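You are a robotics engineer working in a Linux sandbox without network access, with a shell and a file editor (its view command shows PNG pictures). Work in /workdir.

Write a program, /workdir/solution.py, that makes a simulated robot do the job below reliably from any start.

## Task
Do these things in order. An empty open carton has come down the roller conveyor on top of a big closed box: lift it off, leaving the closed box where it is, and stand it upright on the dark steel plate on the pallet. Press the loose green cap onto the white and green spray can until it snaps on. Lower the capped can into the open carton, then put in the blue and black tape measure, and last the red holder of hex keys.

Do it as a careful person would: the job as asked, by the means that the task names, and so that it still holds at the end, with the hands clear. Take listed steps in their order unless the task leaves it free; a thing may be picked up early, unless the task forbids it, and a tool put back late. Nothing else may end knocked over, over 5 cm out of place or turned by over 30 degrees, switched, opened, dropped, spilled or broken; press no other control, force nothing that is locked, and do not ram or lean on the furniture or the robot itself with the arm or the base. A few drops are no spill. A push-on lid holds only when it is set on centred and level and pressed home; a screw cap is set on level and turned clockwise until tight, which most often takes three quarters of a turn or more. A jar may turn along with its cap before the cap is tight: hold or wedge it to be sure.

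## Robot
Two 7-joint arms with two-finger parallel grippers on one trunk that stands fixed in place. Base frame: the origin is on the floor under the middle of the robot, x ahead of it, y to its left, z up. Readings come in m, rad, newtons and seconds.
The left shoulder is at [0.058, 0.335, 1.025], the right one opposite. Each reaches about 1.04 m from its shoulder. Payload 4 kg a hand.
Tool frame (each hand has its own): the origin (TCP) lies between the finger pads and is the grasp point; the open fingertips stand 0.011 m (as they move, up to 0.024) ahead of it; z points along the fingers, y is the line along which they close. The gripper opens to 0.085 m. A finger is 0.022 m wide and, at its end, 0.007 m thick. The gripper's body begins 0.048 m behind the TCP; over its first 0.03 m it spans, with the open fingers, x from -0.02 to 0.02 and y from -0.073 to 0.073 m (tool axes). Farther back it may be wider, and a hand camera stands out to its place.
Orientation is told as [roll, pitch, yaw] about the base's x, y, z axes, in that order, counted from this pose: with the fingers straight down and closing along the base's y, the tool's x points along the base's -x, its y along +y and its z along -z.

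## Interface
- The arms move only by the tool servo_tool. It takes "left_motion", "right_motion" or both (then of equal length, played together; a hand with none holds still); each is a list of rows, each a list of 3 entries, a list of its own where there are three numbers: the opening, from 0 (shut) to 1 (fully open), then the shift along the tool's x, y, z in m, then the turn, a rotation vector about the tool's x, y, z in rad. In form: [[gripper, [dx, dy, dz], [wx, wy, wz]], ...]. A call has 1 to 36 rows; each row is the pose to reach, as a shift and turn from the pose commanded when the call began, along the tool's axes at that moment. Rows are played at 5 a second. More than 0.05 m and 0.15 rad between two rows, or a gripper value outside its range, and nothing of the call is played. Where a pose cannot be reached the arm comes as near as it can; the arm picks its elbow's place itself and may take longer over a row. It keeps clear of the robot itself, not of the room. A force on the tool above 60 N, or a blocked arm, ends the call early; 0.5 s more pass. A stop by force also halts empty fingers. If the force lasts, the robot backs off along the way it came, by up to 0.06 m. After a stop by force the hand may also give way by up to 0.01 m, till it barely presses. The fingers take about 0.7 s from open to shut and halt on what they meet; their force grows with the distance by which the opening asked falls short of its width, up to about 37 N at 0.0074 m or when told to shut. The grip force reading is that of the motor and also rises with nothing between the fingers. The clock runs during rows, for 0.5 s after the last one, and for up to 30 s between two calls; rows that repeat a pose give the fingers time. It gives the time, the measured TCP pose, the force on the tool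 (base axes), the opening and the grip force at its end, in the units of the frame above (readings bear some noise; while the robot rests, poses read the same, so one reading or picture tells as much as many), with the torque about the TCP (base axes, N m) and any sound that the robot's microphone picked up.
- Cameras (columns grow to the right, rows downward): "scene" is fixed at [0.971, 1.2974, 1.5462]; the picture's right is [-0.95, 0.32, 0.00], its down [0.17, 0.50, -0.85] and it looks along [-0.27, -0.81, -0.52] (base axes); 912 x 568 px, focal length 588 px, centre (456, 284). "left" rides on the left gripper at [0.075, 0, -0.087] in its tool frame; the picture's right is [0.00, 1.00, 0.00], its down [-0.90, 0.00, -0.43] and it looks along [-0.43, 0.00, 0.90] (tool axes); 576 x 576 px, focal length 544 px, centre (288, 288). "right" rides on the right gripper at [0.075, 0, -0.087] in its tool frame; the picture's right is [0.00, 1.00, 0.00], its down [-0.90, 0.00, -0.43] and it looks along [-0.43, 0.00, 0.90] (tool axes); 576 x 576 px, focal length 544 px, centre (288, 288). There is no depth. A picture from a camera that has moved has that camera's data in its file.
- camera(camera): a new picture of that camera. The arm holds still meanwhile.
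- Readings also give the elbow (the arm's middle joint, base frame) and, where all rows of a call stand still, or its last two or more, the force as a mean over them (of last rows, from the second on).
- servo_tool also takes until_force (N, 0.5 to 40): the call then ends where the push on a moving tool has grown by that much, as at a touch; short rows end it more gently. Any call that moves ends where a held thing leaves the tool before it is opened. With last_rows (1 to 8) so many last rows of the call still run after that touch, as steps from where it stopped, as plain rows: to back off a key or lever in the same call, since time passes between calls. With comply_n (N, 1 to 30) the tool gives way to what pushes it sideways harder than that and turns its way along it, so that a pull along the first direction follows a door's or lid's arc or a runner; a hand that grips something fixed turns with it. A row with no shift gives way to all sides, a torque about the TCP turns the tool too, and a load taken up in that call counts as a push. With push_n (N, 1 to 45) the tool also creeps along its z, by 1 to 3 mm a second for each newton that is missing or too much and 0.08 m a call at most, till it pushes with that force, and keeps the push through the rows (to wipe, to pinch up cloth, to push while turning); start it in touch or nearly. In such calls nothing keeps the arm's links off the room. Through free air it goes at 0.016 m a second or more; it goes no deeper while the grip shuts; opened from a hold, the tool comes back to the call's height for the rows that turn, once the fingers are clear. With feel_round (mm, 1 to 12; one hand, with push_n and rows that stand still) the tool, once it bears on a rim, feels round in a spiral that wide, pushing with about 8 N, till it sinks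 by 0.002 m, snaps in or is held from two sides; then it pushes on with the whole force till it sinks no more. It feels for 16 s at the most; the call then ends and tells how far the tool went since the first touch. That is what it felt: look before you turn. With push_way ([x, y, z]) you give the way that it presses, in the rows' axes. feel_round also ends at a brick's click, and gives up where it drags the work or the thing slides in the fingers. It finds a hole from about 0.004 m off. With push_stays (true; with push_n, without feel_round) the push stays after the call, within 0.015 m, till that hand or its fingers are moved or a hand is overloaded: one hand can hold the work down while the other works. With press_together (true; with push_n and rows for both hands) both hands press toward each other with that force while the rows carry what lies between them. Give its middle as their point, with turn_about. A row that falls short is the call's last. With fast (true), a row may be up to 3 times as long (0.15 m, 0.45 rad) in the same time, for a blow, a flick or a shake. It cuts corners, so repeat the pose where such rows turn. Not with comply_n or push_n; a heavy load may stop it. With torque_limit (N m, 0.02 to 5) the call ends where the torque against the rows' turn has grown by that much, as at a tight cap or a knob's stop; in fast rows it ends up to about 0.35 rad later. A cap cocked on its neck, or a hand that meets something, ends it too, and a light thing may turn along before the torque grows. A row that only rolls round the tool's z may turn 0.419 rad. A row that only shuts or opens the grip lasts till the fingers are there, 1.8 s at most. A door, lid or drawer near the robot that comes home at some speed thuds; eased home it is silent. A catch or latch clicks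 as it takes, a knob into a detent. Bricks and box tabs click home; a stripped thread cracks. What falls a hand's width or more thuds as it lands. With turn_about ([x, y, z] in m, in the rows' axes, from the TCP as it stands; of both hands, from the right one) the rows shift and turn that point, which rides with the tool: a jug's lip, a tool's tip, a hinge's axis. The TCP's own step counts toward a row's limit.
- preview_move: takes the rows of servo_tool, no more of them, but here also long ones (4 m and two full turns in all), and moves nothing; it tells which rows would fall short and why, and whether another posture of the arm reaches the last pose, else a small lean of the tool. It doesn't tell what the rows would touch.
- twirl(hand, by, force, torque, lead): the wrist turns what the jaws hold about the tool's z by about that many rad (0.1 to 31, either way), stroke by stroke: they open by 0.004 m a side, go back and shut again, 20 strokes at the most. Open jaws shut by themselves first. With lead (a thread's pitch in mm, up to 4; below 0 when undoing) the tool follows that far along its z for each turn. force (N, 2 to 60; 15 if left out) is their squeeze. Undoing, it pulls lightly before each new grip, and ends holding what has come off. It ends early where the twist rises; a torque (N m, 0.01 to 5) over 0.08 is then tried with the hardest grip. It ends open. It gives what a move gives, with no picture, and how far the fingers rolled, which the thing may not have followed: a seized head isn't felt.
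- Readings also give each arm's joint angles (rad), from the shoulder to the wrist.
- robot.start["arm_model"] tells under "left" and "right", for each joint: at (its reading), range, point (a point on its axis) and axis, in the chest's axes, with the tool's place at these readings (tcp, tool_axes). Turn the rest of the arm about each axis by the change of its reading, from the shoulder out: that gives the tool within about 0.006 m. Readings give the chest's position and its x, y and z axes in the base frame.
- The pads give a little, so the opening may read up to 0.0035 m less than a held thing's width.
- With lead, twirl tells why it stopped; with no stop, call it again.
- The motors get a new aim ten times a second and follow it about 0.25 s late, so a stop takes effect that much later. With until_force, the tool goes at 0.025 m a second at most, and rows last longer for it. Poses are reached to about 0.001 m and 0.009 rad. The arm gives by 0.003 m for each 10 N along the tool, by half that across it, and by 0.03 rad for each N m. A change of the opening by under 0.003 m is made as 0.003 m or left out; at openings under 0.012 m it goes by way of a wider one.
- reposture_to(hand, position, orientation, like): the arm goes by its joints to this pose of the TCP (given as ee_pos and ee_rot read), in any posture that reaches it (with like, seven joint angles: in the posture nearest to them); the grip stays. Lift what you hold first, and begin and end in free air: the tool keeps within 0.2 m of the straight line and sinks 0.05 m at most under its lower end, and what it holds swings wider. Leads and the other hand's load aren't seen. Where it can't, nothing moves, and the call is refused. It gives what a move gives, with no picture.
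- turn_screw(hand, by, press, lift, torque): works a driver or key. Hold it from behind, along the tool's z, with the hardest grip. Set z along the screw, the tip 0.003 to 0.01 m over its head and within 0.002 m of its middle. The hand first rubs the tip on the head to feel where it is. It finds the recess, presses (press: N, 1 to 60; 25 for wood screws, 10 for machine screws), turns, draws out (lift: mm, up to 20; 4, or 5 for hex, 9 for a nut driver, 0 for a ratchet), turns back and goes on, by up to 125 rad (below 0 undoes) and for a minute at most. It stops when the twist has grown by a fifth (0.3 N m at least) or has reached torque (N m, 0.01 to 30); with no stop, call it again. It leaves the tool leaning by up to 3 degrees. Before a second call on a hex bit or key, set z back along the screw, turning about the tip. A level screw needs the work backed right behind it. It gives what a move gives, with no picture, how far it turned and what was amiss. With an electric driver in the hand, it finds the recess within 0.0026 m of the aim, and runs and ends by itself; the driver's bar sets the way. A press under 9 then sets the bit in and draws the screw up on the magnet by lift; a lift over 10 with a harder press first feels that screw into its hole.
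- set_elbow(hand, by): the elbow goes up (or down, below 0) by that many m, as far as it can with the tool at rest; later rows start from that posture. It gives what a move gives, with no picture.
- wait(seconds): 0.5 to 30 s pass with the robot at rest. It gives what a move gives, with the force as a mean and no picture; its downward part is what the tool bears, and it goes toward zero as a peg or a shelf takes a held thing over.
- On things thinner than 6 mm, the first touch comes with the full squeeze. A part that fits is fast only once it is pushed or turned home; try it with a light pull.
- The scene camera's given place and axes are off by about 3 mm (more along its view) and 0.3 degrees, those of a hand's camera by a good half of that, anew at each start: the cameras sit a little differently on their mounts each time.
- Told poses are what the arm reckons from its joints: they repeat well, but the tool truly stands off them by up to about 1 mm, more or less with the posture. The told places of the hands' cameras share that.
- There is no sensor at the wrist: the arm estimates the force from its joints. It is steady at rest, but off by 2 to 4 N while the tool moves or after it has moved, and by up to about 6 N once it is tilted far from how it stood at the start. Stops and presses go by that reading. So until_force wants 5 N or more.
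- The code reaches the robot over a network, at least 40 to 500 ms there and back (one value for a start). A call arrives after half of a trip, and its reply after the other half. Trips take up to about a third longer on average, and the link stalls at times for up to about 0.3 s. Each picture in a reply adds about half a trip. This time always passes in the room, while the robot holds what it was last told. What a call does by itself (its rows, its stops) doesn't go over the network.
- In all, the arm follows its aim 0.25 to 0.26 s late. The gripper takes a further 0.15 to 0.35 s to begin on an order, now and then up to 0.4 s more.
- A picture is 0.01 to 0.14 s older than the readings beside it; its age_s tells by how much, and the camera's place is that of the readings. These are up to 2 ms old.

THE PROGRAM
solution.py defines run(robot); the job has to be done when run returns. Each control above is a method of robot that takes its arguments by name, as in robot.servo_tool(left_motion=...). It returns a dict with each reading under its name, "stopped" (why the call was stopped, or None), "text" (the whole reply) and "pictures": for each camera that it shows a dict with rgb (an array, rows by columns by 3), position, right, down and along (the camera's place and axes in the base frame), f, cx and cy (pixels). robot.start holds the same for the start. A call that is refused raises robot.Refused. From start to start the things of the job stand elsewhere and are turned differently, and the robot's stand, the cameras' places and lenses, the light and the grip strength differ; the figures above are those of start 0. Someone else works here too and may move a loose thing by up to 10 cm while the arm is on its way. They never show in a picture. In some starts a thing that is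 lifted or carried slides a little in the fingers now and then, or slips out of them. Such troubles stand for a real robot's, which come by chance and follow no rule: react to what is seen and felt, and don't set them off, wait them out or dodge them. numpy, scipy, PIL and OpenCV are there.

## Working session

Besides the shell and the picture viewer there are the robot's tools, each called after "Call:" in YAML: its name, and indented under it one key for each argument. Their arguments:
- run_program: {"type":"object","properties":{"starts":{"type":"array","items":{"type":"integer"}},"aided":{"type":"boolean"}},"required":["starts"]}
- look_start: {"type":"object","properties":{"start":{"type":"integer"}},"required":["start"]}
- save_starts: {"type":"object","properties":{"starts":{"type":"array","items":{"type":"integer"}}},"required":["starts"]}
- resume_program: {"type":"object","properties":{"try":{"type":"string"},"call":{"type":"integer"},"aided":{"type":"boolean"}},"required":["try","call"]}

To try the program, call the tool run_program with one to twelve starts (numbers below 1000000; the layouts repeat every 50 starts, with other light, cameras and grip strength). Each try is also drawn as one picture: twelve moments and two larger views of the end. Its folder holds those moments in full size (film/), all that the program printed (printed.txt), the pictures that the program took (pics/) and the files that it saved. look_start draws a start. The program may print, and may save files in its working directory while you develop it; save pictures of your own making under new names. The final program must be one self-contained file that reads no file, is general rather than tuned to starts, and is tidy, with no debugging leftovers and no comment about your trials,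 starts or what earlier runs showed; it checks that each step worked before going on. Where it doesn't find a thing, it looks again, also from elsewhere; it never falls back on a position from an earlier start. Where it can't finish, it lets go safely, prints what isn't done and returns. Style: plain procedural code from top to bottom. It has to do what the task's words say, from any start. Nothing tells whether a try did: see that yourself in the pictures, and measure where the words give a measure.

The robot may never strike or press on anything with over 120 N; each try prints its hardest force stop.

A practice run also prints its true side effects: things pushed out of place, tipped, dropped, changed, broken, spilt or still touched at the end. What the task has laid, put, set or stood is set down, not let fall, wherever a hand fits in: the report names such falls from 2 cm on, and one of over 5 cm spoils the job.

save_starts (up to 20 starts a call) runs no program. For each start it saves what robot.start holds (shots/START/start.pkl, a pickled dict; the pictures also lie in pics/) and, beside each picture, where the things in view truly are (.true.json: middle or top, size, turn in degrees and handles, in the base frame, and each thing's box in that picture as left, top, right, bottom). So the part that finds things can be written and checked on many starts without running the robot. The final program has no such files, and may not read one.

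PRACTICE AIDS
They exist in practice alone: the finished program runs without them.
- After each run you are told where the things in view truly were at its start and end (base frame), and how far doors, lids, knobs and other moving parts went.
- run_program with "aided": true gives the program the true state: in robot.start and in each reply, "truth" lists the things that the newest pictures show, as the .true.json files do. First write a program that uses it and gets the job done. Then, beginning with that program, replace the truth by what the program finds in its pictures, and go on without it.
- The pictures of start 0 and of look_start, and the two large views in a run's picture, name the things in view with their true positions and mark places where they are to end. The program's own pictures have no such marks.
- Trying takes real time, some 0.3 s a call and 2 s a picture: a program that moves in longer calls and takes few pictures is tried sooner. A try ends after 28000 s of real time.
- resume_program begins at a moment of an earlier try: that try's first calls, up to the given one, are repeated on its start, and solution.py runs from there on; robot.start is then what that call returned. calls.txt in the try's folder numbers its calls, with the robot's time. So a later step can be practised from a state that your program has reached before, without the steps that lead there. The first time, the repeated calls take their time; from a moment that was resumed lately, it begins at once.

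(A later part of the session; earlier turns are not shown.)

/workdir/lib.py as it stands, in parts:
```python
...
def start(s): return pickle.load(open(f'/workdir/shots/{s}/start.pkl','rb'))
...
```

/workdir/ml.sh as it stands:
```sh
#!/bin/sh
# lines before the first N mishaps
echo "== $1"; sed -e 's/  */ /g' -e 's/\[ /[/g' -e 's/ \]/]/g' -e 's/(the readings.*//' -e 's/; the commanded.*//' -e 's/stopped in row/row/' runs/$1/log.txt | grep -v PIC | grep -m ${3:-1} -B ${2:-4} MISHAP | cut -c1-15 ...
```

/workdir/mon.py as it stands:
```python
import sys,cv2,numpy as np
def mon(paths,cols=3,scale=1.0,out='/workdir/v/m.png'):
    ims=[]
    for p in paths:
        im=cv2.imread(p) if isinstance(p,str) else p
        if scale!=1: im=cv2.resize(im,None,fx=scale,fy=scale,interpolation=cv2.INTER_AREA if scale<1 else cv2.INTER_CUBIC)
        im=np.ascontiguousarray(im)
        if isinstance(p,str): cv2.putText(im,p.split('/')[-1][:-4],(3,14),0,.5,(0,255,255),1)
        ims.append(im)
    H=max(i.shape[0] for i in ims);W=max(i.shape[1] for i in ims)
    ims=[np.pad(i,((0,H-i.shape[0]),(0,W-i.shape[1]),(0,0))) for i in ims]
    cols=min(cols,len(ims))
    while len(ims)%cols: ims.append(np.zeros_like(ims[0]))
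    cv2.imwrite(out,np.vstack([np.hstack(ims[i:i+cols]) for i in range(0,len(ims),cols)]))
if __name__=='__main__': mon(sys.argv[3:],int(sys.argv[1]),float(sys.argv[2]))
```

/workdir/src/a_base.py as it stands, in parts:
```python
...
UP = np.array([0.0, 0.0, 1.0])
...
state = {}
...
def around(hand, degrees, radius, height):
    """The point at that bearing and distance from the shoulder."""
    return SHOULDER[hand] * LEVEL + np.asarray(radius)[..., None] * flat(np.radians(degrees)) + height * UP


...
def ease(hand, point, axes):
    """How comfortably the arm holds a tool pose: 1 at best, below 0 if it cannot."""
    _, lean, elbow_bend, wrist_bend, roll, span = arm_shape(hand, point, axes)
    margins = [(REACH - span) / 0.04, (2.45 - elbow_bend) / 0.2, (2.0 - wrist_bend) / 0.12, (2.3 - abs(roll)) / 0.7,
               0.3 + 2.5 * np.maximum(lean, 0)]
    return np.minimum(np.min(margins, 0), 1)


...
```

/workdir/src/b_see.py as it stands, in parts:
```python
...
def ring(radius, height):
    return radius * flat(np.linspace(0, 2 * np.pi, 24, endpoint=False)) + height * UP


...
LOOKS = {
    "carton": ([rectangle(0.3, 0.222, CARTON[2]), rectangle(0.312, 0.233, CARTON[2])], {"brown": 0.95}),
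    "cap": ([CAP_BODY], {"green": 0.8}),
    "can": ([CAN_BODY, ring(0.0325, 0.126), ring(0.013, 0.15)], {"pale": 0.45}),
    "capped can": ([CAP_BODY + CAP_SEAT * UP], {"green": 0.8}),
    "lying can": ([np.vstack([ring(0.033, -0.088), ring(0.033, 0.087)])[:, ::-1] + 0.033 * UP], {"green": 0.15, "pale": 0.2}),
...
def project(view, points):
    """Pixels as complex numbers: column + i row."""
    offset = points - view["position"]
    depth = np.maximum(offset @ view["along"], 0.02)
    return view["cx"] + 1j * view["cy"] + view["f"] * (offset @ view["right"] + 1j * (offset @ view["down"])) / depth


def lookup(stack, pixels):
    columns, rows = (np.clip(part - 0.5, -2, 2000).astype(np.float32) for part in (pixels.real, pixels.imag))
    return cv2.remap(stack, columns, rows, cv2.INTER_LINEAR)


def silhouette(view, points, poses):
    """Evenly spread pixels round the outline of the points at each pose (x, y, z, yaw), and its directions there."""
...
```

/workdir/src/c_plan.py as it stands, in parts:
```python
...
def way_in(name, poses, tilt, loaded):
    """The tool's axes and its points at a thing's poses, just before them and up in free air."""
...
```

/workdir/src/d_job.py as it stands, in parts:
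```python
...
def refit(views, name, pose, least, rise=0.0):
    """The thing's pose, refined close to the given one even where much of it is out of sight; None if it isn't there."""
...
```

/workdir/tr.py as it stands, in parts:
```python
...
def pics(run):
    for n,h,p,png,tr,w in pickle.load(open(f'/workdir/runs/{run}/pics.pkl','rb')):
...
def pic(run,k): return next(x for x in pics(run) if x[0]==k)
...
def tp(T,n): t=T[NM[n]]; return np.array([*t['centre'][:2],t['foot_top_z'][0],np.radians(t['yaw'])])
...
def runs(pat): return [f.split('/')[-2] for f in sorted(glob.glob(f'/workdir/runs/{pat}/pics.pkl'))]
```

View /workdir/runs/024_start32/film.png

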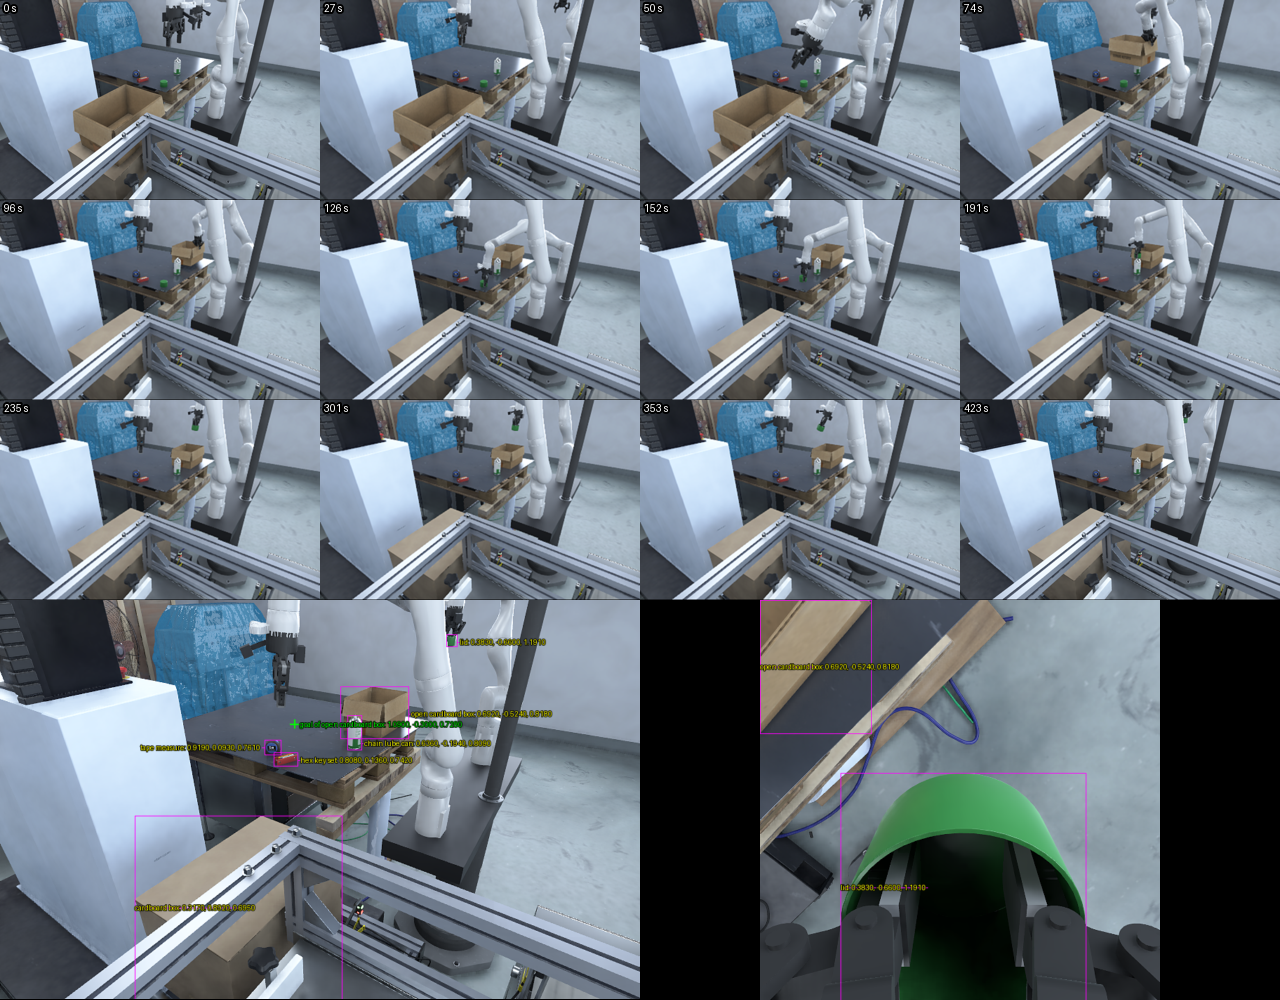

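```bash
cd /workdir && ./ml.sh 024_start11 5 3; ./ml.sh 024_start44 5 1; ./ml.sh 024_start34 9 1; grep -h -A1 "hold cap turn" runs/018_start5/log.txt | head -3; grep -h "w0.06[0-4]" runs/018_start5/log.txt runs/018_start3/log.txt | cut -c1-100 | head -24
```

```text
== 024_start11
 77.5 #33 servo r 1 [0.565 -0.122 1.104] w0.0132/28 F [-0. 1. -0.] q [0.3 0.4 -0.3 1.3 0.3 1.2 -0.6] 
 78.8 #34 servo l 1 [0.42 0. 1.1] w0.0600/0 F [-2. -1. -0.] q [-0.1 0.3 -0.7 1.5 -0.3 1.1 1.1] 
 80.4 #35 servo l 4 [0.419 0.05 1.188] w0.0600/0 F [-1. -1. 3.] q [-0.2 0.2 -0.7 1.3 -0.3 1.4 1.1] 
 84.4 #36 repos l 0 [0.383 0.66 1.2] w0.0600/0 F [-1. -1. 2.] q [-0.8 0.3 0. 1. -0. 1.7 0.] 
 91.0 #37 servo r 35 [0.188 -0.84 1.096] w0.0000/22 F [2. 2. -1.] q [-1.1 0.3 0.3 1.5 -0.1 1.1 0.] thud row 31 (right hand): the held thing left the t
 91.0 MISHAP The carton slipped out of the right hand.
--
 217.5 #110 servo r 1 [0.744 -0.45 0.847] w0.0660/0 F [0. 1. -1.] q [-0.1 1.1 0.1 0.7 0.1 1.3 -1.3] 
 221.1 #111 servo r 15 [0.746 -0.46 0.773] w0.0660/0 F [0. 2. -1.] q [-0.1 1.2 0. 0.7 0.1 1.2 -1.3] 
 223.0 #112 servo r 1 [0.746 -0.46 0.774] w0.0320/28 F [0. 2. -1.] q [-0.1 1.2 0. 0.7 0.1 1.2 -1.3] 
 224.4 #113 servo r 3 [0.746 -0.46 0.819] w0.0320/27 F [1. 2. -4.] q [-0.1 1.1 0. 0.7 0.1 1.3 -1.3] 
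 225.8 #114 servo r 6 [0.736 -0.459 0.926] w0.0048/2 F [0. -0. -1.] q [-0.1 1. 0.1 0.6 0.1 1.5 -1.3] row 4 (right hand): the held thing left the tool
 225.8 MISHAP The tape slipped out of the right hand.
--
 242.7 #124 servo r 1 [0.74 -0.45 0.849] w0.0660/0 F [0. -0. -1.] q [-0. 1.1 0.3 0.7 -0.1 1.3 -1.2] 
 246.5 #125 servo r 16 [0.743 -0.461 0.773] w0.0660/0 F [0. 1. -1.] q [-0.1 1.2 0.2 0.8 -0.1 1.2 -1.2] 
 247.9 #126 servo r 1 [0.743 -0.46 0.774] w0.0320/28 F [1. -0. -1.] q [-0.1 1.2 0.2 0.8 -0.1 1.2 -1.2] 
 249.2 #127 servo r 3 [0.743 -0.46 0.82] w0.0320/28 F [-0. -0. -4.] q [-0.1 1.1 0.3 0.7 -0.1 1.3 -1.2] 
 250.8 #128 servo r 6 [0.733 -0.461 0.948] w0.0000/23 F [0. 2. -0.] q [-0.1 1. 0.3 0.5 -0.1 1.5 -1.2] row 5 (right hand): the held thing left the tool
 250.8 MISHAP The tape slipped out of the right hand.
== 024_start44
 166.9 refit capped can 0.72 [0.64 -0.528 0.728 0.] err [0.3 -2.6 -0.2] yaw -0 tilt 0
 168.7 #77 servo r 1 [0.64 -0.527 0.958] w0.0848/0 F [2. 2. -1.] q [-0.4 0.8 -0.2 0.9 0.2 1.4 -0.] 
 172.5 #78 servo r 15 [0.641 -0.528 0.883] w0.0848/0 F [3. 0. 0.] q [-0.4 0.9 -0.2 1. 0.2 1.2 -0.] 
 174.5 #79 servo r 1 [0.641 -0.527 0.884] w0.0651/28 F [2. 2. 1.] q [-0.4 0.9 -0.2 1. 0.2 1.2 -0.] 
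 176.6 #80 servo r 3 [0.64 -0.529 0.929] w0.0000/22 F [2. 0. -1.] q [-0.4 0.8 -0.2 1. 0.1 1.3 -0.] row 3 (right hand): the held thing left the tool
 176.6 MISHAP The capped can slipped out of the right hand.
== 024_start34
 222.5 STEP pack key holder
 222.5 hold key holder turn 0 tilt 0 worth -1.00
 222.5 hold key holder turn -44 tilt 68 worth 0.44
 227.2 #111 servo r 13 [0.906 -0.054 0.979] w0.0852/0 F [-1. -1. -2.] q [-0.2 1.1 -0.8 1.1 0.2 0. 0.6] 
 227.2 refit key holder 0.62 [0.96 -0.012 0.728 1.398] err [1.6 2.9 0.] yaw -1 tilt 0
 229.2 #113 servo r 5 [0.904 -0.053 0.785] w0.0852/0 F [-1. -1. -4.] q [-0.2 1.5 -1. 1. 0.4 -0.2 0.7] 
 229.2 refit key holder 0.55 [0.959 -0.014 0.728 1.423] err [0.8 1.4 0.] yaw 1 tilt 0
 230.3 #115 servo r 1 [0.904 -0.056 0.787] w0.0852/0 F [-1. -1. -2.] q [-0.2 1.6 -1. 1. 0.5 -0.1 0.7] 
 233.9 #116 servo r 16 [0.954 -0.026 0.769] w0.0852/0 F [-0. -1. -2.] q [-0.1 1.7 -1.2 0.7 0.6 0. 0.8] row 15 (right hand): the force on the tool chan
 233.9 MISHAP The fingers met something on their way to the key holder.
 112.9    hold cap turn 0 tilt 0 worth 1.00
 115.6 #44 servo r 1 [ 0.277 -0.852  1.248] w0.0851/0 F [-1.  0. -1.] q [-1.1  0.4  0.2  0.8 -0.1  1.5  0.1]  
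  34.2 #11 servo l 1 [0.475 0.53  1.2  ] w0.0605/0 F [ 0. -2.  1.] q [-0.1  0.3  0.6  1.  -0.2  1.8 
  36.9 #12 repos l 0 [0.611 0.483 1.43 ] w0.0605/0 F [ 2.  2. -0.] q [-0.3  0.1  0.   0.8 -0.   1.2 
  39.7 #14 repos l 0 [0.701 0.418 1.362] w0.0605/0 F [0. 1. 0.] q [-0.2  0.3 -0.   0.8  0.   1.1  0.
  45.3 #16 repos l 0 [0.714 0.401 1.174] w0.0605/0 F [ 2. -1.  1.] q [-0.4  0.7 -0.3  0.5 -0.3  1.6 
  46.6 #17 servo l 2 [0.742 0.373 1.106] w0.0605/0 F [1. 0. 2.] q [-0.4  0.7 -0.3  0.7 -0.3  1.4  1.
  49.0 #19 servo l 3 [0.76  0.353 1.057] w0.0605/0 F [ 1. -0.  0.] q [-0.3  0.8 -0.3  0.8 -0.2  1.3 
  52.6 #20 servo l 13 [0.782 0.33  1.002] w0.0605/0 F [ 2. -1.  2.] q [-0.3  0.9 -0.3  0.8 -0.2  1.1
  81.2 #31 servo l 1 [ 4.21e-01 -1.00e-03  1.10e+00] w0.0605/0 F [ 1. -2.  0.] q [-0.   0.3 -0.6  1.
  82.9 #32 servo l 4 [0.42  0.05  1.186] w0.0605/0 F [ 0. -2.  0.] q [-0.1  0.2 -0.6  1.4 -0.4  1.4 
  87.7 #33 servo l 19 [0.384 0.66  1.201] w0.0605/0 F [-0.  0. -0.] q [-0.7  0.3  0.2  1.  -0.1  1.7
 130.6 #51 servo r 1 [ 0.536 -0.299  0.757] w0.0636/5 F [-0.  1.  1.] q [-0.1  0.8 -0.2  1.7  0.3  0
 132.2 #52 servo r 3 [ 0.538 -0.299  0.801] w0.0636/5 F [-0. -0. -2.] q [-0.1  0.7 -0.3  1.7  0.3  0
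 134.5 #53 servo r 6 [ 0.537 -0.299  0.972] w0.0636/5 F [-2.  1. -1.] q [-0.1  0.5 -0.3  1.5  0.2  1
 137.5 #54 servo r 11 [ 0.274 -0.529  0.998] w0.0636/5 F [ 3.  1. -1.] q [-0.7  0.   0.   2.  -0.   
 140.1 #56 servo r 3 [ 0.305 -0.56   0.935] w0.0636/5 F [-0.  0. -0.] q [-0.8  0.2 -0.   2.   0.   0
  33.5 #11 servo l 1 [0.475 0.529 1.2  ] w0.0604/0 F [-0.  0. -0.] q [-0.2  0.3  0.4  1.  -0.1  1.7 
  35.9 #12 repos l 0 [0.611 0.483 1.43 ] w0.0604/0 F [-1. -0. -1.] q [-0.2  0.1  0.1  0.8 -0.   1.2 
  39.2 #14 repos l 0 [0.699 0.421 1.368] w0.0604/0 F [-0. -0. -2.] q [-0.1  0.3  0.   0.8 -0.   1.2 
  45.0 #16 repos l 0 [0.708 0.405 1.18 ] w0.0604/0 F [-1.  2.  0.] q [-0.4  0.7 -0.3  0.5 -0.3  1.6 
  46.0 #17 servo l 2 [0.736 0.375 1.112] w0.0604/0 F [-2.  1. -0.] q [-0.4  0.7 -0.3  0.7 -0.3  1.4 
  47.6 #19 servo l 3 [0.759 0.358 1.064] w0.0604/0 F [-2.  1. -0.] q [-0.3  0.8 -0.3  0.8 -0.2  1.3 
  51.1 #20 servo l 14 [0.782 0.335 1.007] w0.0604/0 F [-2.  2.  0.] q [-0.3  0.8 -0.3  0.8 -0.2  1.2
  74.7 #31 servo l 1 [ 4.210e-01 -1.000e-03  1.105e+00] w0.0600/0 F [-0.  1. -1.] q [ 0.   0.3 -0.6 
  76.1 #32 servo l 4 [0.421 0.049 1.192] w0.0600/0 F [-0.  0. -0.] q [-0.1  0.2 -0.6  1.3 -0.4  1.4 
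```

```bash
cd /workdir && cat tr.py && python3 -c "
from tr import *
P=pics('024_start32')
print([p[0] for p in P][:30])
ims=[]
for p in P:
    if p[0] in (48,50,58,60,62,64,75,77,79,86,93,95):
        ims.append(cv2.resize(cv2.imdecode(p[3],1)[:,:,::-1],(384,384),interpolation=cv2.INTER_AREA))
import numpy as np
while len(ims)%4: ims.append(ims[0]*0)
cv2.imwrite('v/m.png',np.vstack([np.hstack(ims[i:i+4]) for i in range(0,len(ims),4)]))
"
```

```text
import sys,time,glob,pickle
from lib import *
from mon import mon
exec(''.join(open('/workdir/src/'+f).read() for f in('a_base.py','b_see.py','c_plan.py','d_job.py')))
NM={'cap':'lid','can':'chain lube can','capped can':'chain lube can','tape':'tape measure','key holder':'hex key set','lying can':'chain lube can','lying tape':'tape measure','carton':'open cardboard box'}
import functools
@functools.lru_cache(None)
def casts(run):
    S=pickle.load(open('/workdir/shots/%d/start.pkl'%int(run.split('start')[1]),'rb')); return {h:colour_cast(S['pictures'][h]) for h in SHOULDER}
def pics(run):
    for n,h,p,png,tr,w in pickle.load(open(f'/workdir/runs/{run}/pics.pkl','rb')):
        yield n,h,dict(p,rgb=cv2.imdecode(png,1),cast=p.get('cast',None) if 'cast' in p else casts(run)[h]),{t['name']:t for t in tr or []},w
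def pic(run,k): return next(x for x in pics(run) if x[0]==k)
def view(p,w): return study(p,p['cast'],4*w-.03)
def tp(T,n): t=T[NM[n]]; return np.array([*t['centre'][:2],t['foot_top_z'][0],np.radians(t['yaw'])])
def draw(v,n,pose,im=None,col=(0,255,255)):
    im=v['rgb'][:,:,::-1].copy() if im is None else im
    for o in LOOKS[n][0]:
        for p in silhouette(v,o,pose[None])[0][0]:
            if abs(p)<3000: cv2.circle(im,(int(p.real),int(p.imag)),2,col,-1)
    return im
def runs(pat): return [f.split('/')[-2] for f in sorted(glob.glob(f'/workdir/runs/{pat}/pics.pkl'))]
[4, 6, 8, 10, 16, 18, 20, 23, 32, 46, 48, 50, 58, 60, 62, 64, 73, 75, 77, 79, 86, 93, 95, 104, 106, 108, 110, 112, 114, 116]Traceback (most recent call last):
  File "<string>", line 11, in <module>
    cv2.imwrite('v/m.png',np.vstack([np.hstack(ims[i:i+4]) for i in range(0,len(ims),4)]))
                          ~~~~~~~~~^^^^^^^^^^^^^^^^^^^^^^^^^^^^^^^^^^^^^^^^^^^^^^^^^^^^^^
    return _nx.concatenate(arrs, 0, dtype=dtype, casting=casting)
           ~~~~~~~~~~~~~~~^^^^^^^^^^^^^^^^^^^^^^^^^^^^^^^^^^^^^^^
ValueError: need at least one array to concatenate
```

```bash
cd /workdir && cat >> tr.py <<'E'
def sheet(ims,cols=4,size=384,out='/workdir/v/m.png'):
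    ims=[cv2.resize(i,(size,size),interpolation=cv2.INTER_AREA) for i in ims]
    while len(ims)%cols: ims.append(ims[0]*0)
    cv2.imwrite(out,np.vstack([np.hstack(ims[i:i+cols]) for i in range(0,len(ims),cols)]))
def show(run,ks,cols=4,size=384):
    sheet([cv2.putText(p['rgb'][:,:,::-1].copy(),str(n),(5,25),0,.8,(0,255,255),2) for n,h,p,T,w in pics(run) if n in ks],cols,size)
E
python3 -c "
from tr import *
show('024_start32',(48,50,60,62,64,75,77,79,86,93,95,73))"
```

```text
(no output)
```

View /workdir/v/m.png

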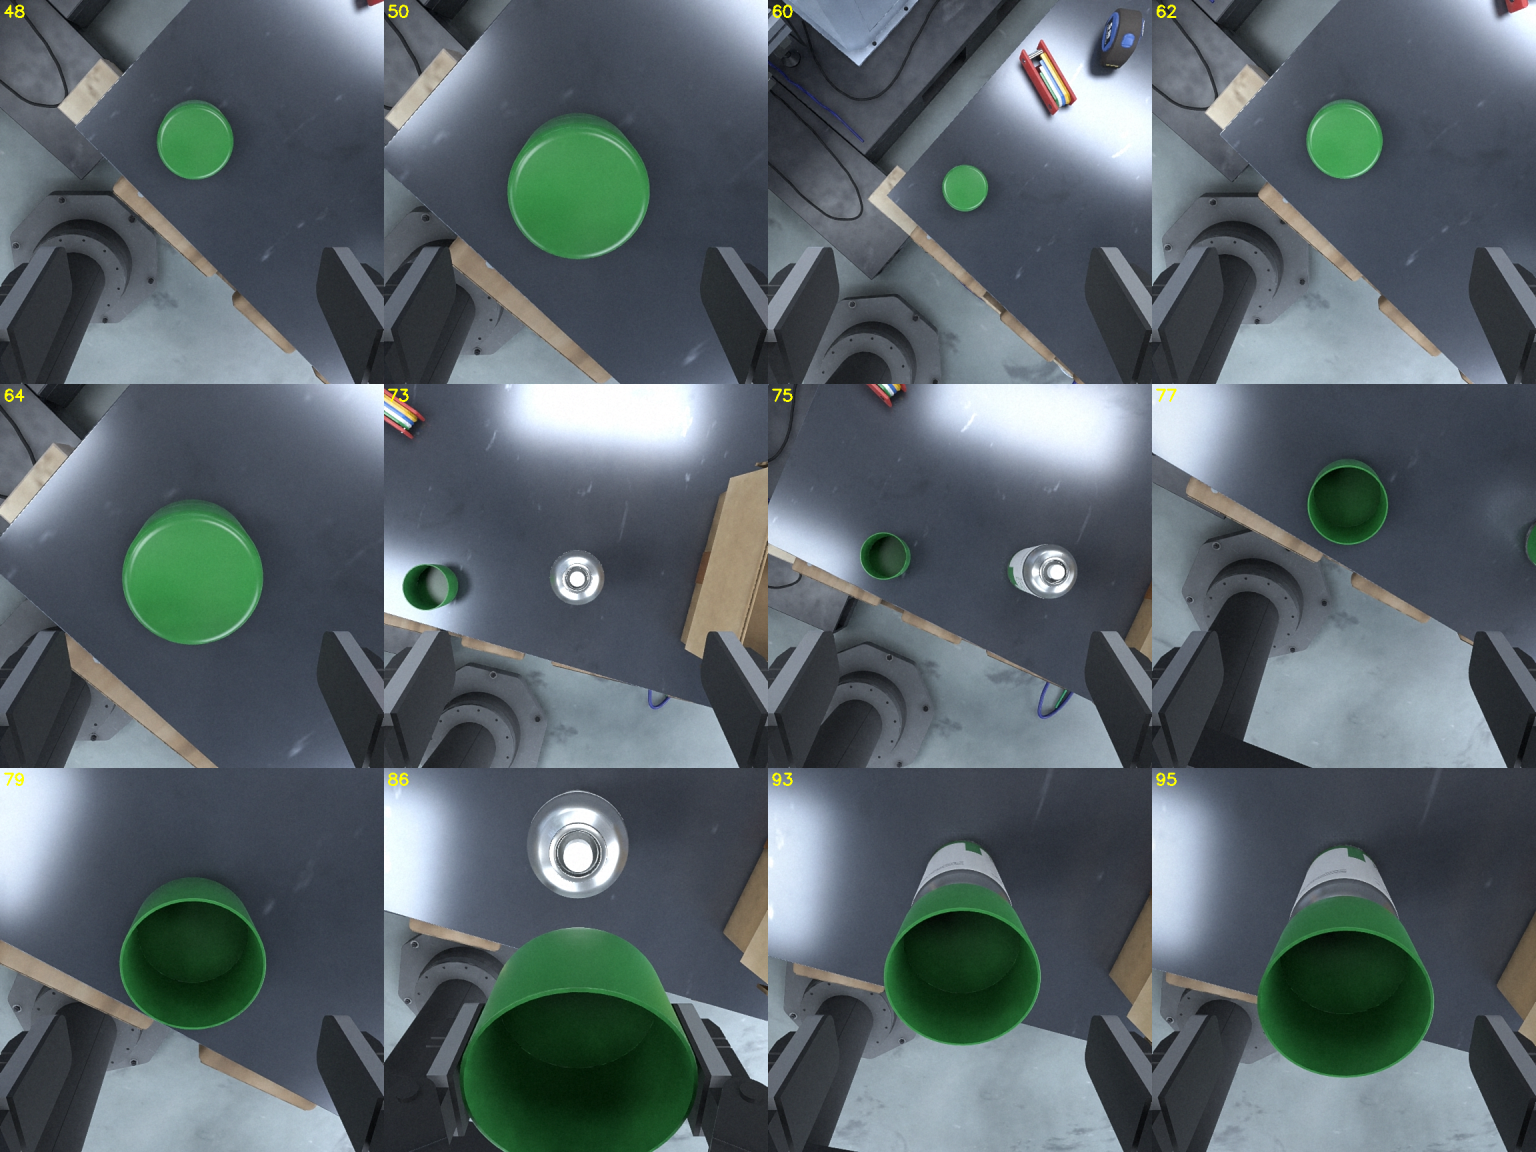

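```bash
cd /workdir && cat tm.py; python3 -c "
import pickle
S=pickle.load(open('shots/0/start.pkl','rb')); m=S['arm_model']['right']
print([j['range'] for j in m['joints']] if 'joints' in m else m)"
cat > t6.py <<'E'
from tr import *
def hollow(view,pose):
    rings=np.array([ring(r,0.046) for r in np.arange(0.008,0.0345,0.001)])+pose[:3]
    g=lookup(view['rgb'].astype(np.float32),project(view,rings))@[-.5,1,-.5]
    return np.median(g[-6:].max(0))/np.median(g[:-8])
R=[]
for r in runs('02[4-9]*')+runs('018*'):
    for n,h,p,T,w in pics(r):
        if 'lid' in T and h=='right' and w>0.08 and T['lid']['foot_top_z'][0]<0.735:
            pose=tp(T,'cap'); d=np.linalg.norm(pose[:3]-p['position']); px=project(p,pose[:3]+.046*UP)
            if d<0.55 and abs(px-288-288j)<200:
                v=view(p,w); q=refit([v],'cap',pose,0.6)
                if q is not None: R.append((hollow(v,q),T['lid'].get('tilt'),d,r,n))
R.sort()
print(len(R))
for x in R[:3]+R[-12:]: print('%.2f'%x[0],x[1],'%.2f'%x[2],*x[3:])
E
python3 t6.py
```

```text
import sys,time
from lib import *
exec(''.join(open('src/'+f).read() for f in('a_base.py','b_see.py','c_plan.py')))
NM={'cap':'lid','can':'chain lube can','tape':'tape measure','key holder':'hex key set','lying can':'chain lube can','lying tape':'tape measure','carton':'open cardboard box'}
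def setup(s):
    T=truth(s);R,o=room(s); things.clear(); state['plate']=.728
    things['cap']=np.array([*(R@[-.035,-.145,0]+o)[:2],.728,0])
    for n in('can','tape','key holder'): things[n]=np.array([*T[NM[n]]['centre'][:2],.728,np.radians(T[NM[n]]['yaw'])])
    rows,cols=np.mgrid[-MAP_HALF:MAP_HALF,-MAP_HALF:MAP_HALF]*MAP_CELL; c=things['cap'][:3].copy()
    P=c+np.dstack([cols,rows,0*rows]); Q=(P-o)@R; d=P-SHOULDER['right']; r=np.hypot(d[...,0],d[...,1]); az=np.degrees(np.arctan2(d[...,1],d[...,0]))
    m=(Q[...,0]>-.115)&(Q[...,1]<-.07)&(Q[...,1]>-1.05)&(r>.33)&(r<1)&(az>-88)
    for p in things.values(): m&=apart(P,p)>.06
    state['steel']=(c,cv2.distanceTransform(m.astype(np.uint8),cv2.DIST_L2,5)*MAP_CELL); return R,o
TT=[0,8,15,22,30,38,45]
if __name__=='__main__':
  for s in (map(int,sys.argv[1:]) if sys.argv[1:] else range(50)):
    R,o=setup(s); t0=time.time()
    things['carton']=carton_stand(); m=things['carton'][:3]; h=things['carton'][3]
    out='%2d r%.2f h%4.0f|'%(s,apart(m,SHOULDER['right']),np.degrees(wrap(h-bearing('right',m))))
    W=ways_to_hold('cap',things['can']+[0,0,CAP_SEAT,0])
    h,t,w=best_hold('cap',(W,np.zeros(len(W))),TT,ignore=['can']); out+='cap t%2.0f %.1f|'%(np.degrees(t),w)
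    W_=[w]; things['capped can']=things.pop('can'); del things['cap']
    for n in('capped can','tape','key holder'):
        h,t,w=best_hold(n,carton_places(n),TT)
        if w<.25:
            h,t,w=best_hold(n,near_places(n),FAR_TILTS,SKEWS); p,w2=best_place(n,near_places(n),t); out+='FETCH t%.0f s%.0f %.1f r%.2f '%(np.degrees(t),np.degrees(wrap(2*h))/2,w,apart(p,SHOULDER['right'])); things[n]=p; W_.append(0)
            h,t,w=best_hold(n,carton_places(n),TT)
        p,w2=best_place(n,carton_places(n),t); things[n]=p; W_.append(w)
        l=(p[:3]-things['carton'][:3])@yawed(things['carton'][3])
        out+='%s t%2.0f %.1f (%3.0f %2.0f)|'%(n[:3],np.degrees(t),w,l[0]*100,l[1]*100)
    if min(W_)<.5 or sys.argv[1:]: print(out)
  print(time.time()-t0)
{'at': [0.49951, 0.03142, 0.00227, 1.17269, 0.0007, 1.93749, 2.6454], 'range': [[-3.05433, 3.05433], [-2.19911, 2.19911], [-3.05433, 3.05433], [0.03491, 2.53073], [-3.05433, 3.05433], [-2.04204, 2.04204], [-3.05433, 3.05433]], 'point': [[0.06, -0.33, -0.1284], [0.0626, -0.3347, 0.0], [0.0714, -0.3371, 0.2103], [0.0742, -0.3284, 0.4206], [0.2422, -0.23, 0.4953], [0.329, -0.1826, 0.5332], [0.329, -0.1826, 0.3658]], 'axis': [[0.0, 0.0, 1.0], [-0.479, 0.8778, 0.0], [-0.0276, -0.015, -0.9995], [-0.477, 0.8789, -0.0001], [-0.8205, -0.4453, -0.3585], [-0.4768, 0.879, -0.0007], [-0.0003, 0.0006, 1.0]], 'slides': [False, False, False, False, False, False, False], 'tcp': [0.329, -0.1827, 0.2237], 'tool_axes': [[-1.0, -0.0008, -0.0003], [-0.0008, 1.0, -0.0006], [0.0003, -0.0006, -1.0]]}
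41
0.80 0 0.35 018_start10 44
0.83 0 0.35 024_start11 62
0.83 0 0.21 018_start10 46
0.88 0 0.35 018_start49 47
0.89 0 0.35 018_start44 42
0.90 0 0.21 018_start44 44
0.90 0 0.35 024_start44 49
0.91 0 0.38 018_start40 45
0.92 0 0.21 024_start44 51
0.92 0 0.21 024_start34 50
0.92 0 0.21 018_start34 55
0.92 0 0.21 018_start49 49
0.95 0 0.22 018_start40 47
2.02 180 0.34 024_start32 77
2.10 180 0.20 024_start32 79
```

```bash
cd /workdir && cat > t7.py <<'E'
from tm import *
state['plate']=.728
for tilt in (-30,-25,-20,60,65,70):
  print('tilt',tilt)
  for turn in (0,.3,.6,.9,1.2,1.5):
    out=''
    for r in (.45,.5,.55,.6,.65,.7):
        pose=np.append(around('right',0,r,.728),turn)[None]
        axes,goal,ready,above=way_in('cap',pose,np.radians(tilt),True)
        out+=' | %5.1f %5.1f %5.1f'%tuple(ease('right',p,axes)[0] for p in(goal,ready,above))
    print(turn,out)
E
python3 t7.py
```

```text
tilt -30
0  |   1.0   1.0   1.0 |   1.0   1.0   0.0 |   0.5   0.5  -1.6 |  -0.8  -1.1  -1.6 |  -2.0  -2.0  -1.6 |  -3.3  -3.3  -1.6
0.3  |   1.0   1.0   1.0 |   1.0   1.0   0.3 |   0.6   0.6  -1.5 |  -0.6  -1.0  -1.5 |  -1.9  -1.9  -1.5 |  -3.1  -3.1  -1.5
0.6  |   1.0   1.0   1.0 |   1.0   1.0   1.0 |   1.0   1.0  -0.6 |  -0.2  -0.3  -1.1 |  -1.5  -1.5  -1.0 |  -2.7  -2.7  -1.0
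0.9  |   1.0   1.0   1.0 |   1.0   1.0   1.0 |   1.0   1.0   0.8 |   0.4   0.4  -0.4 |  -0.8  -0.8  -0.4 |  -2.0  -2.1  -0.3
1.2  |   1.0   1.0   1.0 |   1.0   1.0   1.0 |   1.0   1.0   1.0 |   1.0   1.0   0.5 |   0.1   0.1   0.0 |  -1.1  -1.2   0.0
1.5  |   1.0   1.0   1.0 |   1.0   1.0   1.0 |   1.0   1.0   1.0 |   1.0   1.0   1.0 |   1.0   1.0   0.3 |  -0.1  -0.1  -0.0
tilt -25
0  |   1.0   1.0   1.0 |   1.0   1.0   1.0 |   1.0   1.0  -0.6 |  -0.2  -0.2  -1.0 |  -1.4  -1.5  -1.0 |  -2.7  -2.7  -1.0
0.3  |   1.0   1.0   1.0 |   1.0   1.0   1.0 |   1.0   1.0  -0.3 |  -0.0  -0.1  -0.9 |  -1.3  -1.3  -0.9 |  -2.5  -2.6  -0.9
0.6  |   1.0   1.0   1.0 |   1.0   1.0   1.0 |   1.0   1.0   0.6 |   0.3   0.3  -0.6 |  -0.9  -1.0  -0.5 |  -2.2  -2.2  -0.5
0.9  |   1.0   1.0   1.0 |   1.0   1.0   1.0 |   1.0   1.0   1.0 |   0.9   0.8  -0.0 |  -0.4  -0.4  -0.0 |  -1.6  -1.6   0.0
1.2  |   1.0   1.0   1.0 |   1.0   1.0   1.0 |   1.0   1.0   1.0 |   1.0   1.0   0.7 |   0.4   0.3   0.0 |  -0.8  -0.9  -0.0
1.5  |   1.0   1.0   1.0 |   1.0   1.0   1.0 |   1.0   1.0   1.0 |   1.0   1.0   1.0 |   1.0   1.0   0.4 |   0.1   0.0   0.0
tilt -20
0  |   1.0   1.0   1.0 |   1.0   1.0   1.0 |   1.0   1.0   0.7 |   0.4   0.4  -0.4 |  -0.8  -0.9  -0.4 |  -2.0  -2.1  -0.4
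0.3  |   1.0   1.0   1.0 |   1.0   1.0   1.0 |   1.0   1.0   0.8 |   0.5   0.5  -0.3 |  -0.7  -0.8  -0.3 |  -1.9  -2.0  -0.3
0.6  |   1.0   1.0   1.0 |   1.0   1.0   1.0 |   1.0   1.0   1.0 |   0.8   0.8  -0.0 |  -0.4  -0.5  -0.0 |  -1.6  -1.7  -0.0
0.9  |   1.0   1.0   1.0 |   1.0   1.0   1.0 |   1.0   1.0   1.0 |   1.0   1.0   0.3 |   0.1   0.0   0.0 |  -1.2  -1.2   0.0
1.2  |   1.0   1.0   1.0 |   1.0   1.0   1.0 |   1.0   1.0   1.0 |   1.0   1.0   0.9 |   0.7   0.6   0.0 |  -0.5  -0.6   0.0
1.5  |   1.0   1.0   1.0 |   1.0   1.0   1.0 |   1.0   1.0   1.0 |   1.0   1.0   1.0 |   1.0   1.0   0.4 |   0.2   0.1   0.0
tilt 60
0  |  -1.0  -1.3  -0.9 |  -0.3  -0.5  -0.1 |   0.5   0.3   0.6 |   1.0   1.0   1.0 |   1.0   1.0   1.0 |   1.0   1.0   1.0
0.3  |  -0.6  -0.8  -0.5 |   0.1  -0.1   0.2 |   0.8   0.7   0.9 |   1.0   1.0   1.0 |   1.0   1.0   1.0 |   1.0   1.0   1.0
0.6  |   0.4   0.2   0.5 |   1.0   0.9   1.0 |   1.0   1.0   1.0 |   1.0   1.0   1.0 |   1.0   1.0   1.0 |   1.0   1.0   1.0
0.9  |   1.0   1.0   1.0 |   1.0   1.0   1.0 |   1.0   1.0   1.0 |   1.0   1.0   1.0 |   1.0   1.0   1.0 |   1.0   1.0   1.0
1.2  |   0.7   0.7   0.7 |   0.8   0.8   0.8 |   0.9   0.9   0.9 |   0.9   0.9   0.9 |   1.0   1.0   1.0 |   1.0   1.0   1.0
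1.5  |   0.4   0.4   0.4 |   0.4   0.4   0.4 |   0.5   0.5   0.5 |   0.5   0.5   0.5 |   0.6   0.6   0.6 |  -0.4  -0.2   0.0
tilt 65
0  |  -1.0  -1.3  -1.2 |  -0.3  -0.6  -0.5 |   0.4   0.2   0.3 |   1.0   1.0   1.0 |   1.0   1.0   1.0 |   1.0   1.0   1.0
0.3  |  -0.5  -0.9  -0.8 |   0.1  -0.2  -0.1 |   0.8   0.6   0.6 |   1.0   1.0   1.0 |   1.0   1.0   1.0 |   1.0   1.0   1.0
0.6  |   0.4   0.2   0.3 |   1.0   0.8   0.9 |   1.0   1.0   1.0 |   1.0   1.0   1.0 |   1.0   1.0   1.0 |   1.0   1.0   1.0
0.9  |   1.0   1.0   1.0 |   1.0   1.0   1.0 |   1.0   1.0   1.0 |   1.0   1.0   1.0 |   1.0   1.0   1.0 |   1.0   1.0   1.0
1.2  |   0.7   0.7   0.7 |   0.7   0.7   0.7 |   0.8   0.8   0.8 |   0.9   0.9   0.9 |   0.9   0.9   0.9 |   1.0   1.0   1.0
1.5  |   0.3   0.3   0.3 |   0.4   0.4   0.4 |   0.5   0.5   0.5 |   0.5   0.5   0.5 |   0.5   0.5   0.5 |  -0.5  -0.4   0.0
tilt 70
0  |  -1.7  -1.3  -1.6 |  -0.2  -0.6  -0.8 |   0.5   0.2   0.0 |   1.0   0.9   0.8 |   1.0   1.0   1.0 |   1.0   1.0   1.0
0.3  |  -0.4  -0.8  -1.0 |   0.2  -0.2  -0.3 |   0.8   0.5   0.4 |   1.0   1.0   1.0 |   1.0   1.0   1.0 |   1.0   1.0   1.0
0.6  |   0.6   0.3   0.1 |   1.0   0.9   0.7 |   1.0   1.0   1.0 |   1.0   1.0   1.0 |   1.0   1.0   1.0 |   1.0   1.0   1.0
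0.9  |   1.0   1.0   1.0 |   1.0   1.0   1.0 |   1.0   1.0   1.0 |   1.0   1.0   1.0 |   1.0   1.0   1.0 |   1.0   1.0   1.0
1.2  |   0.6   0.6   0.6 |   0.7   0.7   0.7 |   0.8   0.8   0.8 |   0.9   0.9   0.9 |   0.9   0.9   0.9 |   1.0   1.0   1.0
1.5  |   0.3   0.3   0.3 |   0.4   0.4   0.4 |   0.4   0.4   0.4 |   0.5   0.5   0.5 |   0.4   0.5   0.5 |  -0.7  -0.5   0.0
```

```bash
cd /workdir && grep -h "refit carton" runs/024*/log.txt | sed -e 's/  */ /g' | awk '{print $1,$4,$0}' | sed -e 's/^\([^ ]* [^ ]*\) .*err/\1/' | column -c 200; grep -h "plate err" runs/024*/log.txt | awk '{printf "%s ", $4}'; grep -h "detect carton" runs/024*/log.txt | sed -e 's/  */ /g' | awk '{print $1,$4,$0}' | sed -e 's/^\([^ ]* [^ ]*\) .*err/\1/' | column -c 200
```

```text
-1.1 -0.8 1.2 -0.8 -3.5 -3.5 0.5 -5.1 0.0 0.5 -0.2 -0.7 -1.1 bash: column: command not found
bash: column: command not found
```

```bash
cd /workdir && grep -h "refit carton" runs/024*/log.txt | sed -e 's/  */ /g' | awk '{print $1,$4,$0}' | sed -e 's/^\([^ ]* [^ ]*\) .*err/\1/; s/yaw//; s/tilt.*//' | paste - - - - ; echo; grep -h "detect carton" runs/024*/log.txt | sed -e 's/  */ /g' | awk '{print $1,$4,$0}' | sed -e 's/^\([^ ]* [^ ]*\) .*err/\1/; s/yaw//; s/tilt.*//' | paste - - - -
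```

```text
48.7 0.50 [ 2.5 0.5 -1.1]  -0 	70.0 0.64 [-7.9 -1.8 8.4]  -0 	107.8 0.59 [-1.9 -3.6 19.3]  -1 	188.9 0.50 [-10.2 1.4 -0.8]  -2 
280.4 0.09 [-19.3 -5.2 -0.8]  -0 	324.3 0.58 [ 0.7 -4.4 -0.8]  -0 	50.0 0.53 [2.6 1.2 6. ]  0 	69.8 0.62 [-0.5 -4.3 8.8]  0 
164.0 0.46 [-10. 1.8 -0.8]  -1 	208.1 0.52 [ 1.7 -13.4 -0.8]  0 	252.4 0.07 [-8.1 8.5 -0.8]  -1 	50.8 0.47 [ 4.1 -1.9 3.4]  0 
74.2 0.63 [ 4.2 -4.8 7.4]  0 	49.3 0.51 [3.2 0.5 4.8]  0 	69.1 0.60 [ 2.3 -1.4 4.4]  -0 	163.1 0.54 [-1.3 0.1 0. ]  1 
202.6 0.59 [ -1.8 -10.9 0. ]  0 	52.7 0.48 [ 0.2 -0.3 2.2]  0 	74.0 0.59 [ 0.8 -3.8 2. ]  0 	202.7 0.50 [-8.2 0.1 -0.2]  -2 
249.3 0.13 [-11. -7.1 -0.2]  -1 	298.7 0.51 [ -1.3 -12.8 -0.2]  -0 	55.3 0.46 [ 1.5 -2.8 2.7]  -0 	82.7 0.51 [ 4.9 -5.6 28.4]  -0 
191.7 0.48 [-6.6 1.4 -1.1]  0 	238.5 0.14 [ 0.6 4.8 -1.1]  -0 	287.3 0.05 [12.7 11. -1.1]  5 	

39.9 0.47 [0.2 2.3 0.6]  -0 	42.6 0.49 [0.7 1.8 2.2]  -0 	98.9 0.51 [-2.9 -4.1 2.4]  -0 	102.3 0.54 [-1.7 -3.8 7.4]  -1 
131.6 0.47 [-1.8 -3.8 4.7]  0 	207.2 0.42 [-4.1 -6.2 -0.8]  0 	301.7 0.38 [-4.2 -6. -0.8]  0 	344.6 0.35 [-5. -1.5 -0.8]  -0 
40.0 0.46 [4.2 2.4 6.2]  -0 	43.0 0.48 [6.5 5.1 8.4]  -0 	105.3 0.40 [-3.7 -3.8 5.5]  0 	182.6 0.42 [-5.1 -6.2 -0.8]  0 
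230.1 0.38 [-6.1 0. -0.8]  0 	272.3 0.36 [-5. -6.1 -0.8]  0 	39.5 0.48 [ 4.5 -2.1 3.4]  0 	42.5 0.44 [ 3. -3.5 9. ]  0 
110.2 0.38 [-7.3 -4.4 -4.8]  0 	39.2 0.43 [3.5 3.7 4.6]  0 	41.6 0.42 [2.7 0.7 5.4]  -0 	103.2 0.42 [-0.3 -2.3 -1.4]  0 
181.6 0.38 [-0.9 -2.9 0. ]  0 	222.5 0.36 [-1.2 -2.5 0. ]  0 	42.8 0.46 [ 1.6 -1.8 1.5]  -0 	46.1 0.49 [ 1.9 -1.4 2.7]  0 
117.0 0.43 [-4.7 -6. 1.9]  -1 	222.2 0.44 [-4.6 -6.2 -0.2]  -1 	271.5 0.42 [-4.9 -6.5 -0.2]  -1 	320.2 0.39 [-4.8 -6.3 -0.2]  -1 
43.9 0.48 [3.9 1.1 2.4]  -0 	47.1 0.47 [5.9 3.2 5. ]  -0 	122.4 0.43 [-8. -1.9 0. ]  -0 	212.1 0.39 [-7.7 -2.1 -1.1]  -0 
260.4 0.37 [-7.6 -2. -1.1]  -0 	311.5 0.36 [-7.6 -1.9 -1.1]  -0 		
```

```bash
cd /workdir && python3 -c "
from tr import *
import re
ims=[]
for r,t in (('024_start11',344.6),('024_start5',311.5),('024_start3',272.3),('024_start32',110.2),('024_start44',117.0),('024_start34',222.5)):
    L=open(f'runs/{r}/log.txt').read().split('\n')
    k=[int(re.search(r'#(\d+)',l)[1]) for l in L if 'PIC' in l and abs(float(l[:6])-t)<.01][0]
    n,h,p,T,w=pic(r,k); v=view(p,w); im=v['rgb'][:,:,::-1].copy()
    for o in LOOKS['carton'][0]:
        for q in silhouette(v,o,tp(T,'carton')[None])[0][0]: cv2.circle(im,(int(q.real),int(q.imag)),1,(255,0,255),-1)
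    ims.append(im)
sheet(ims,3,576)"
```

```text
(no output)
```

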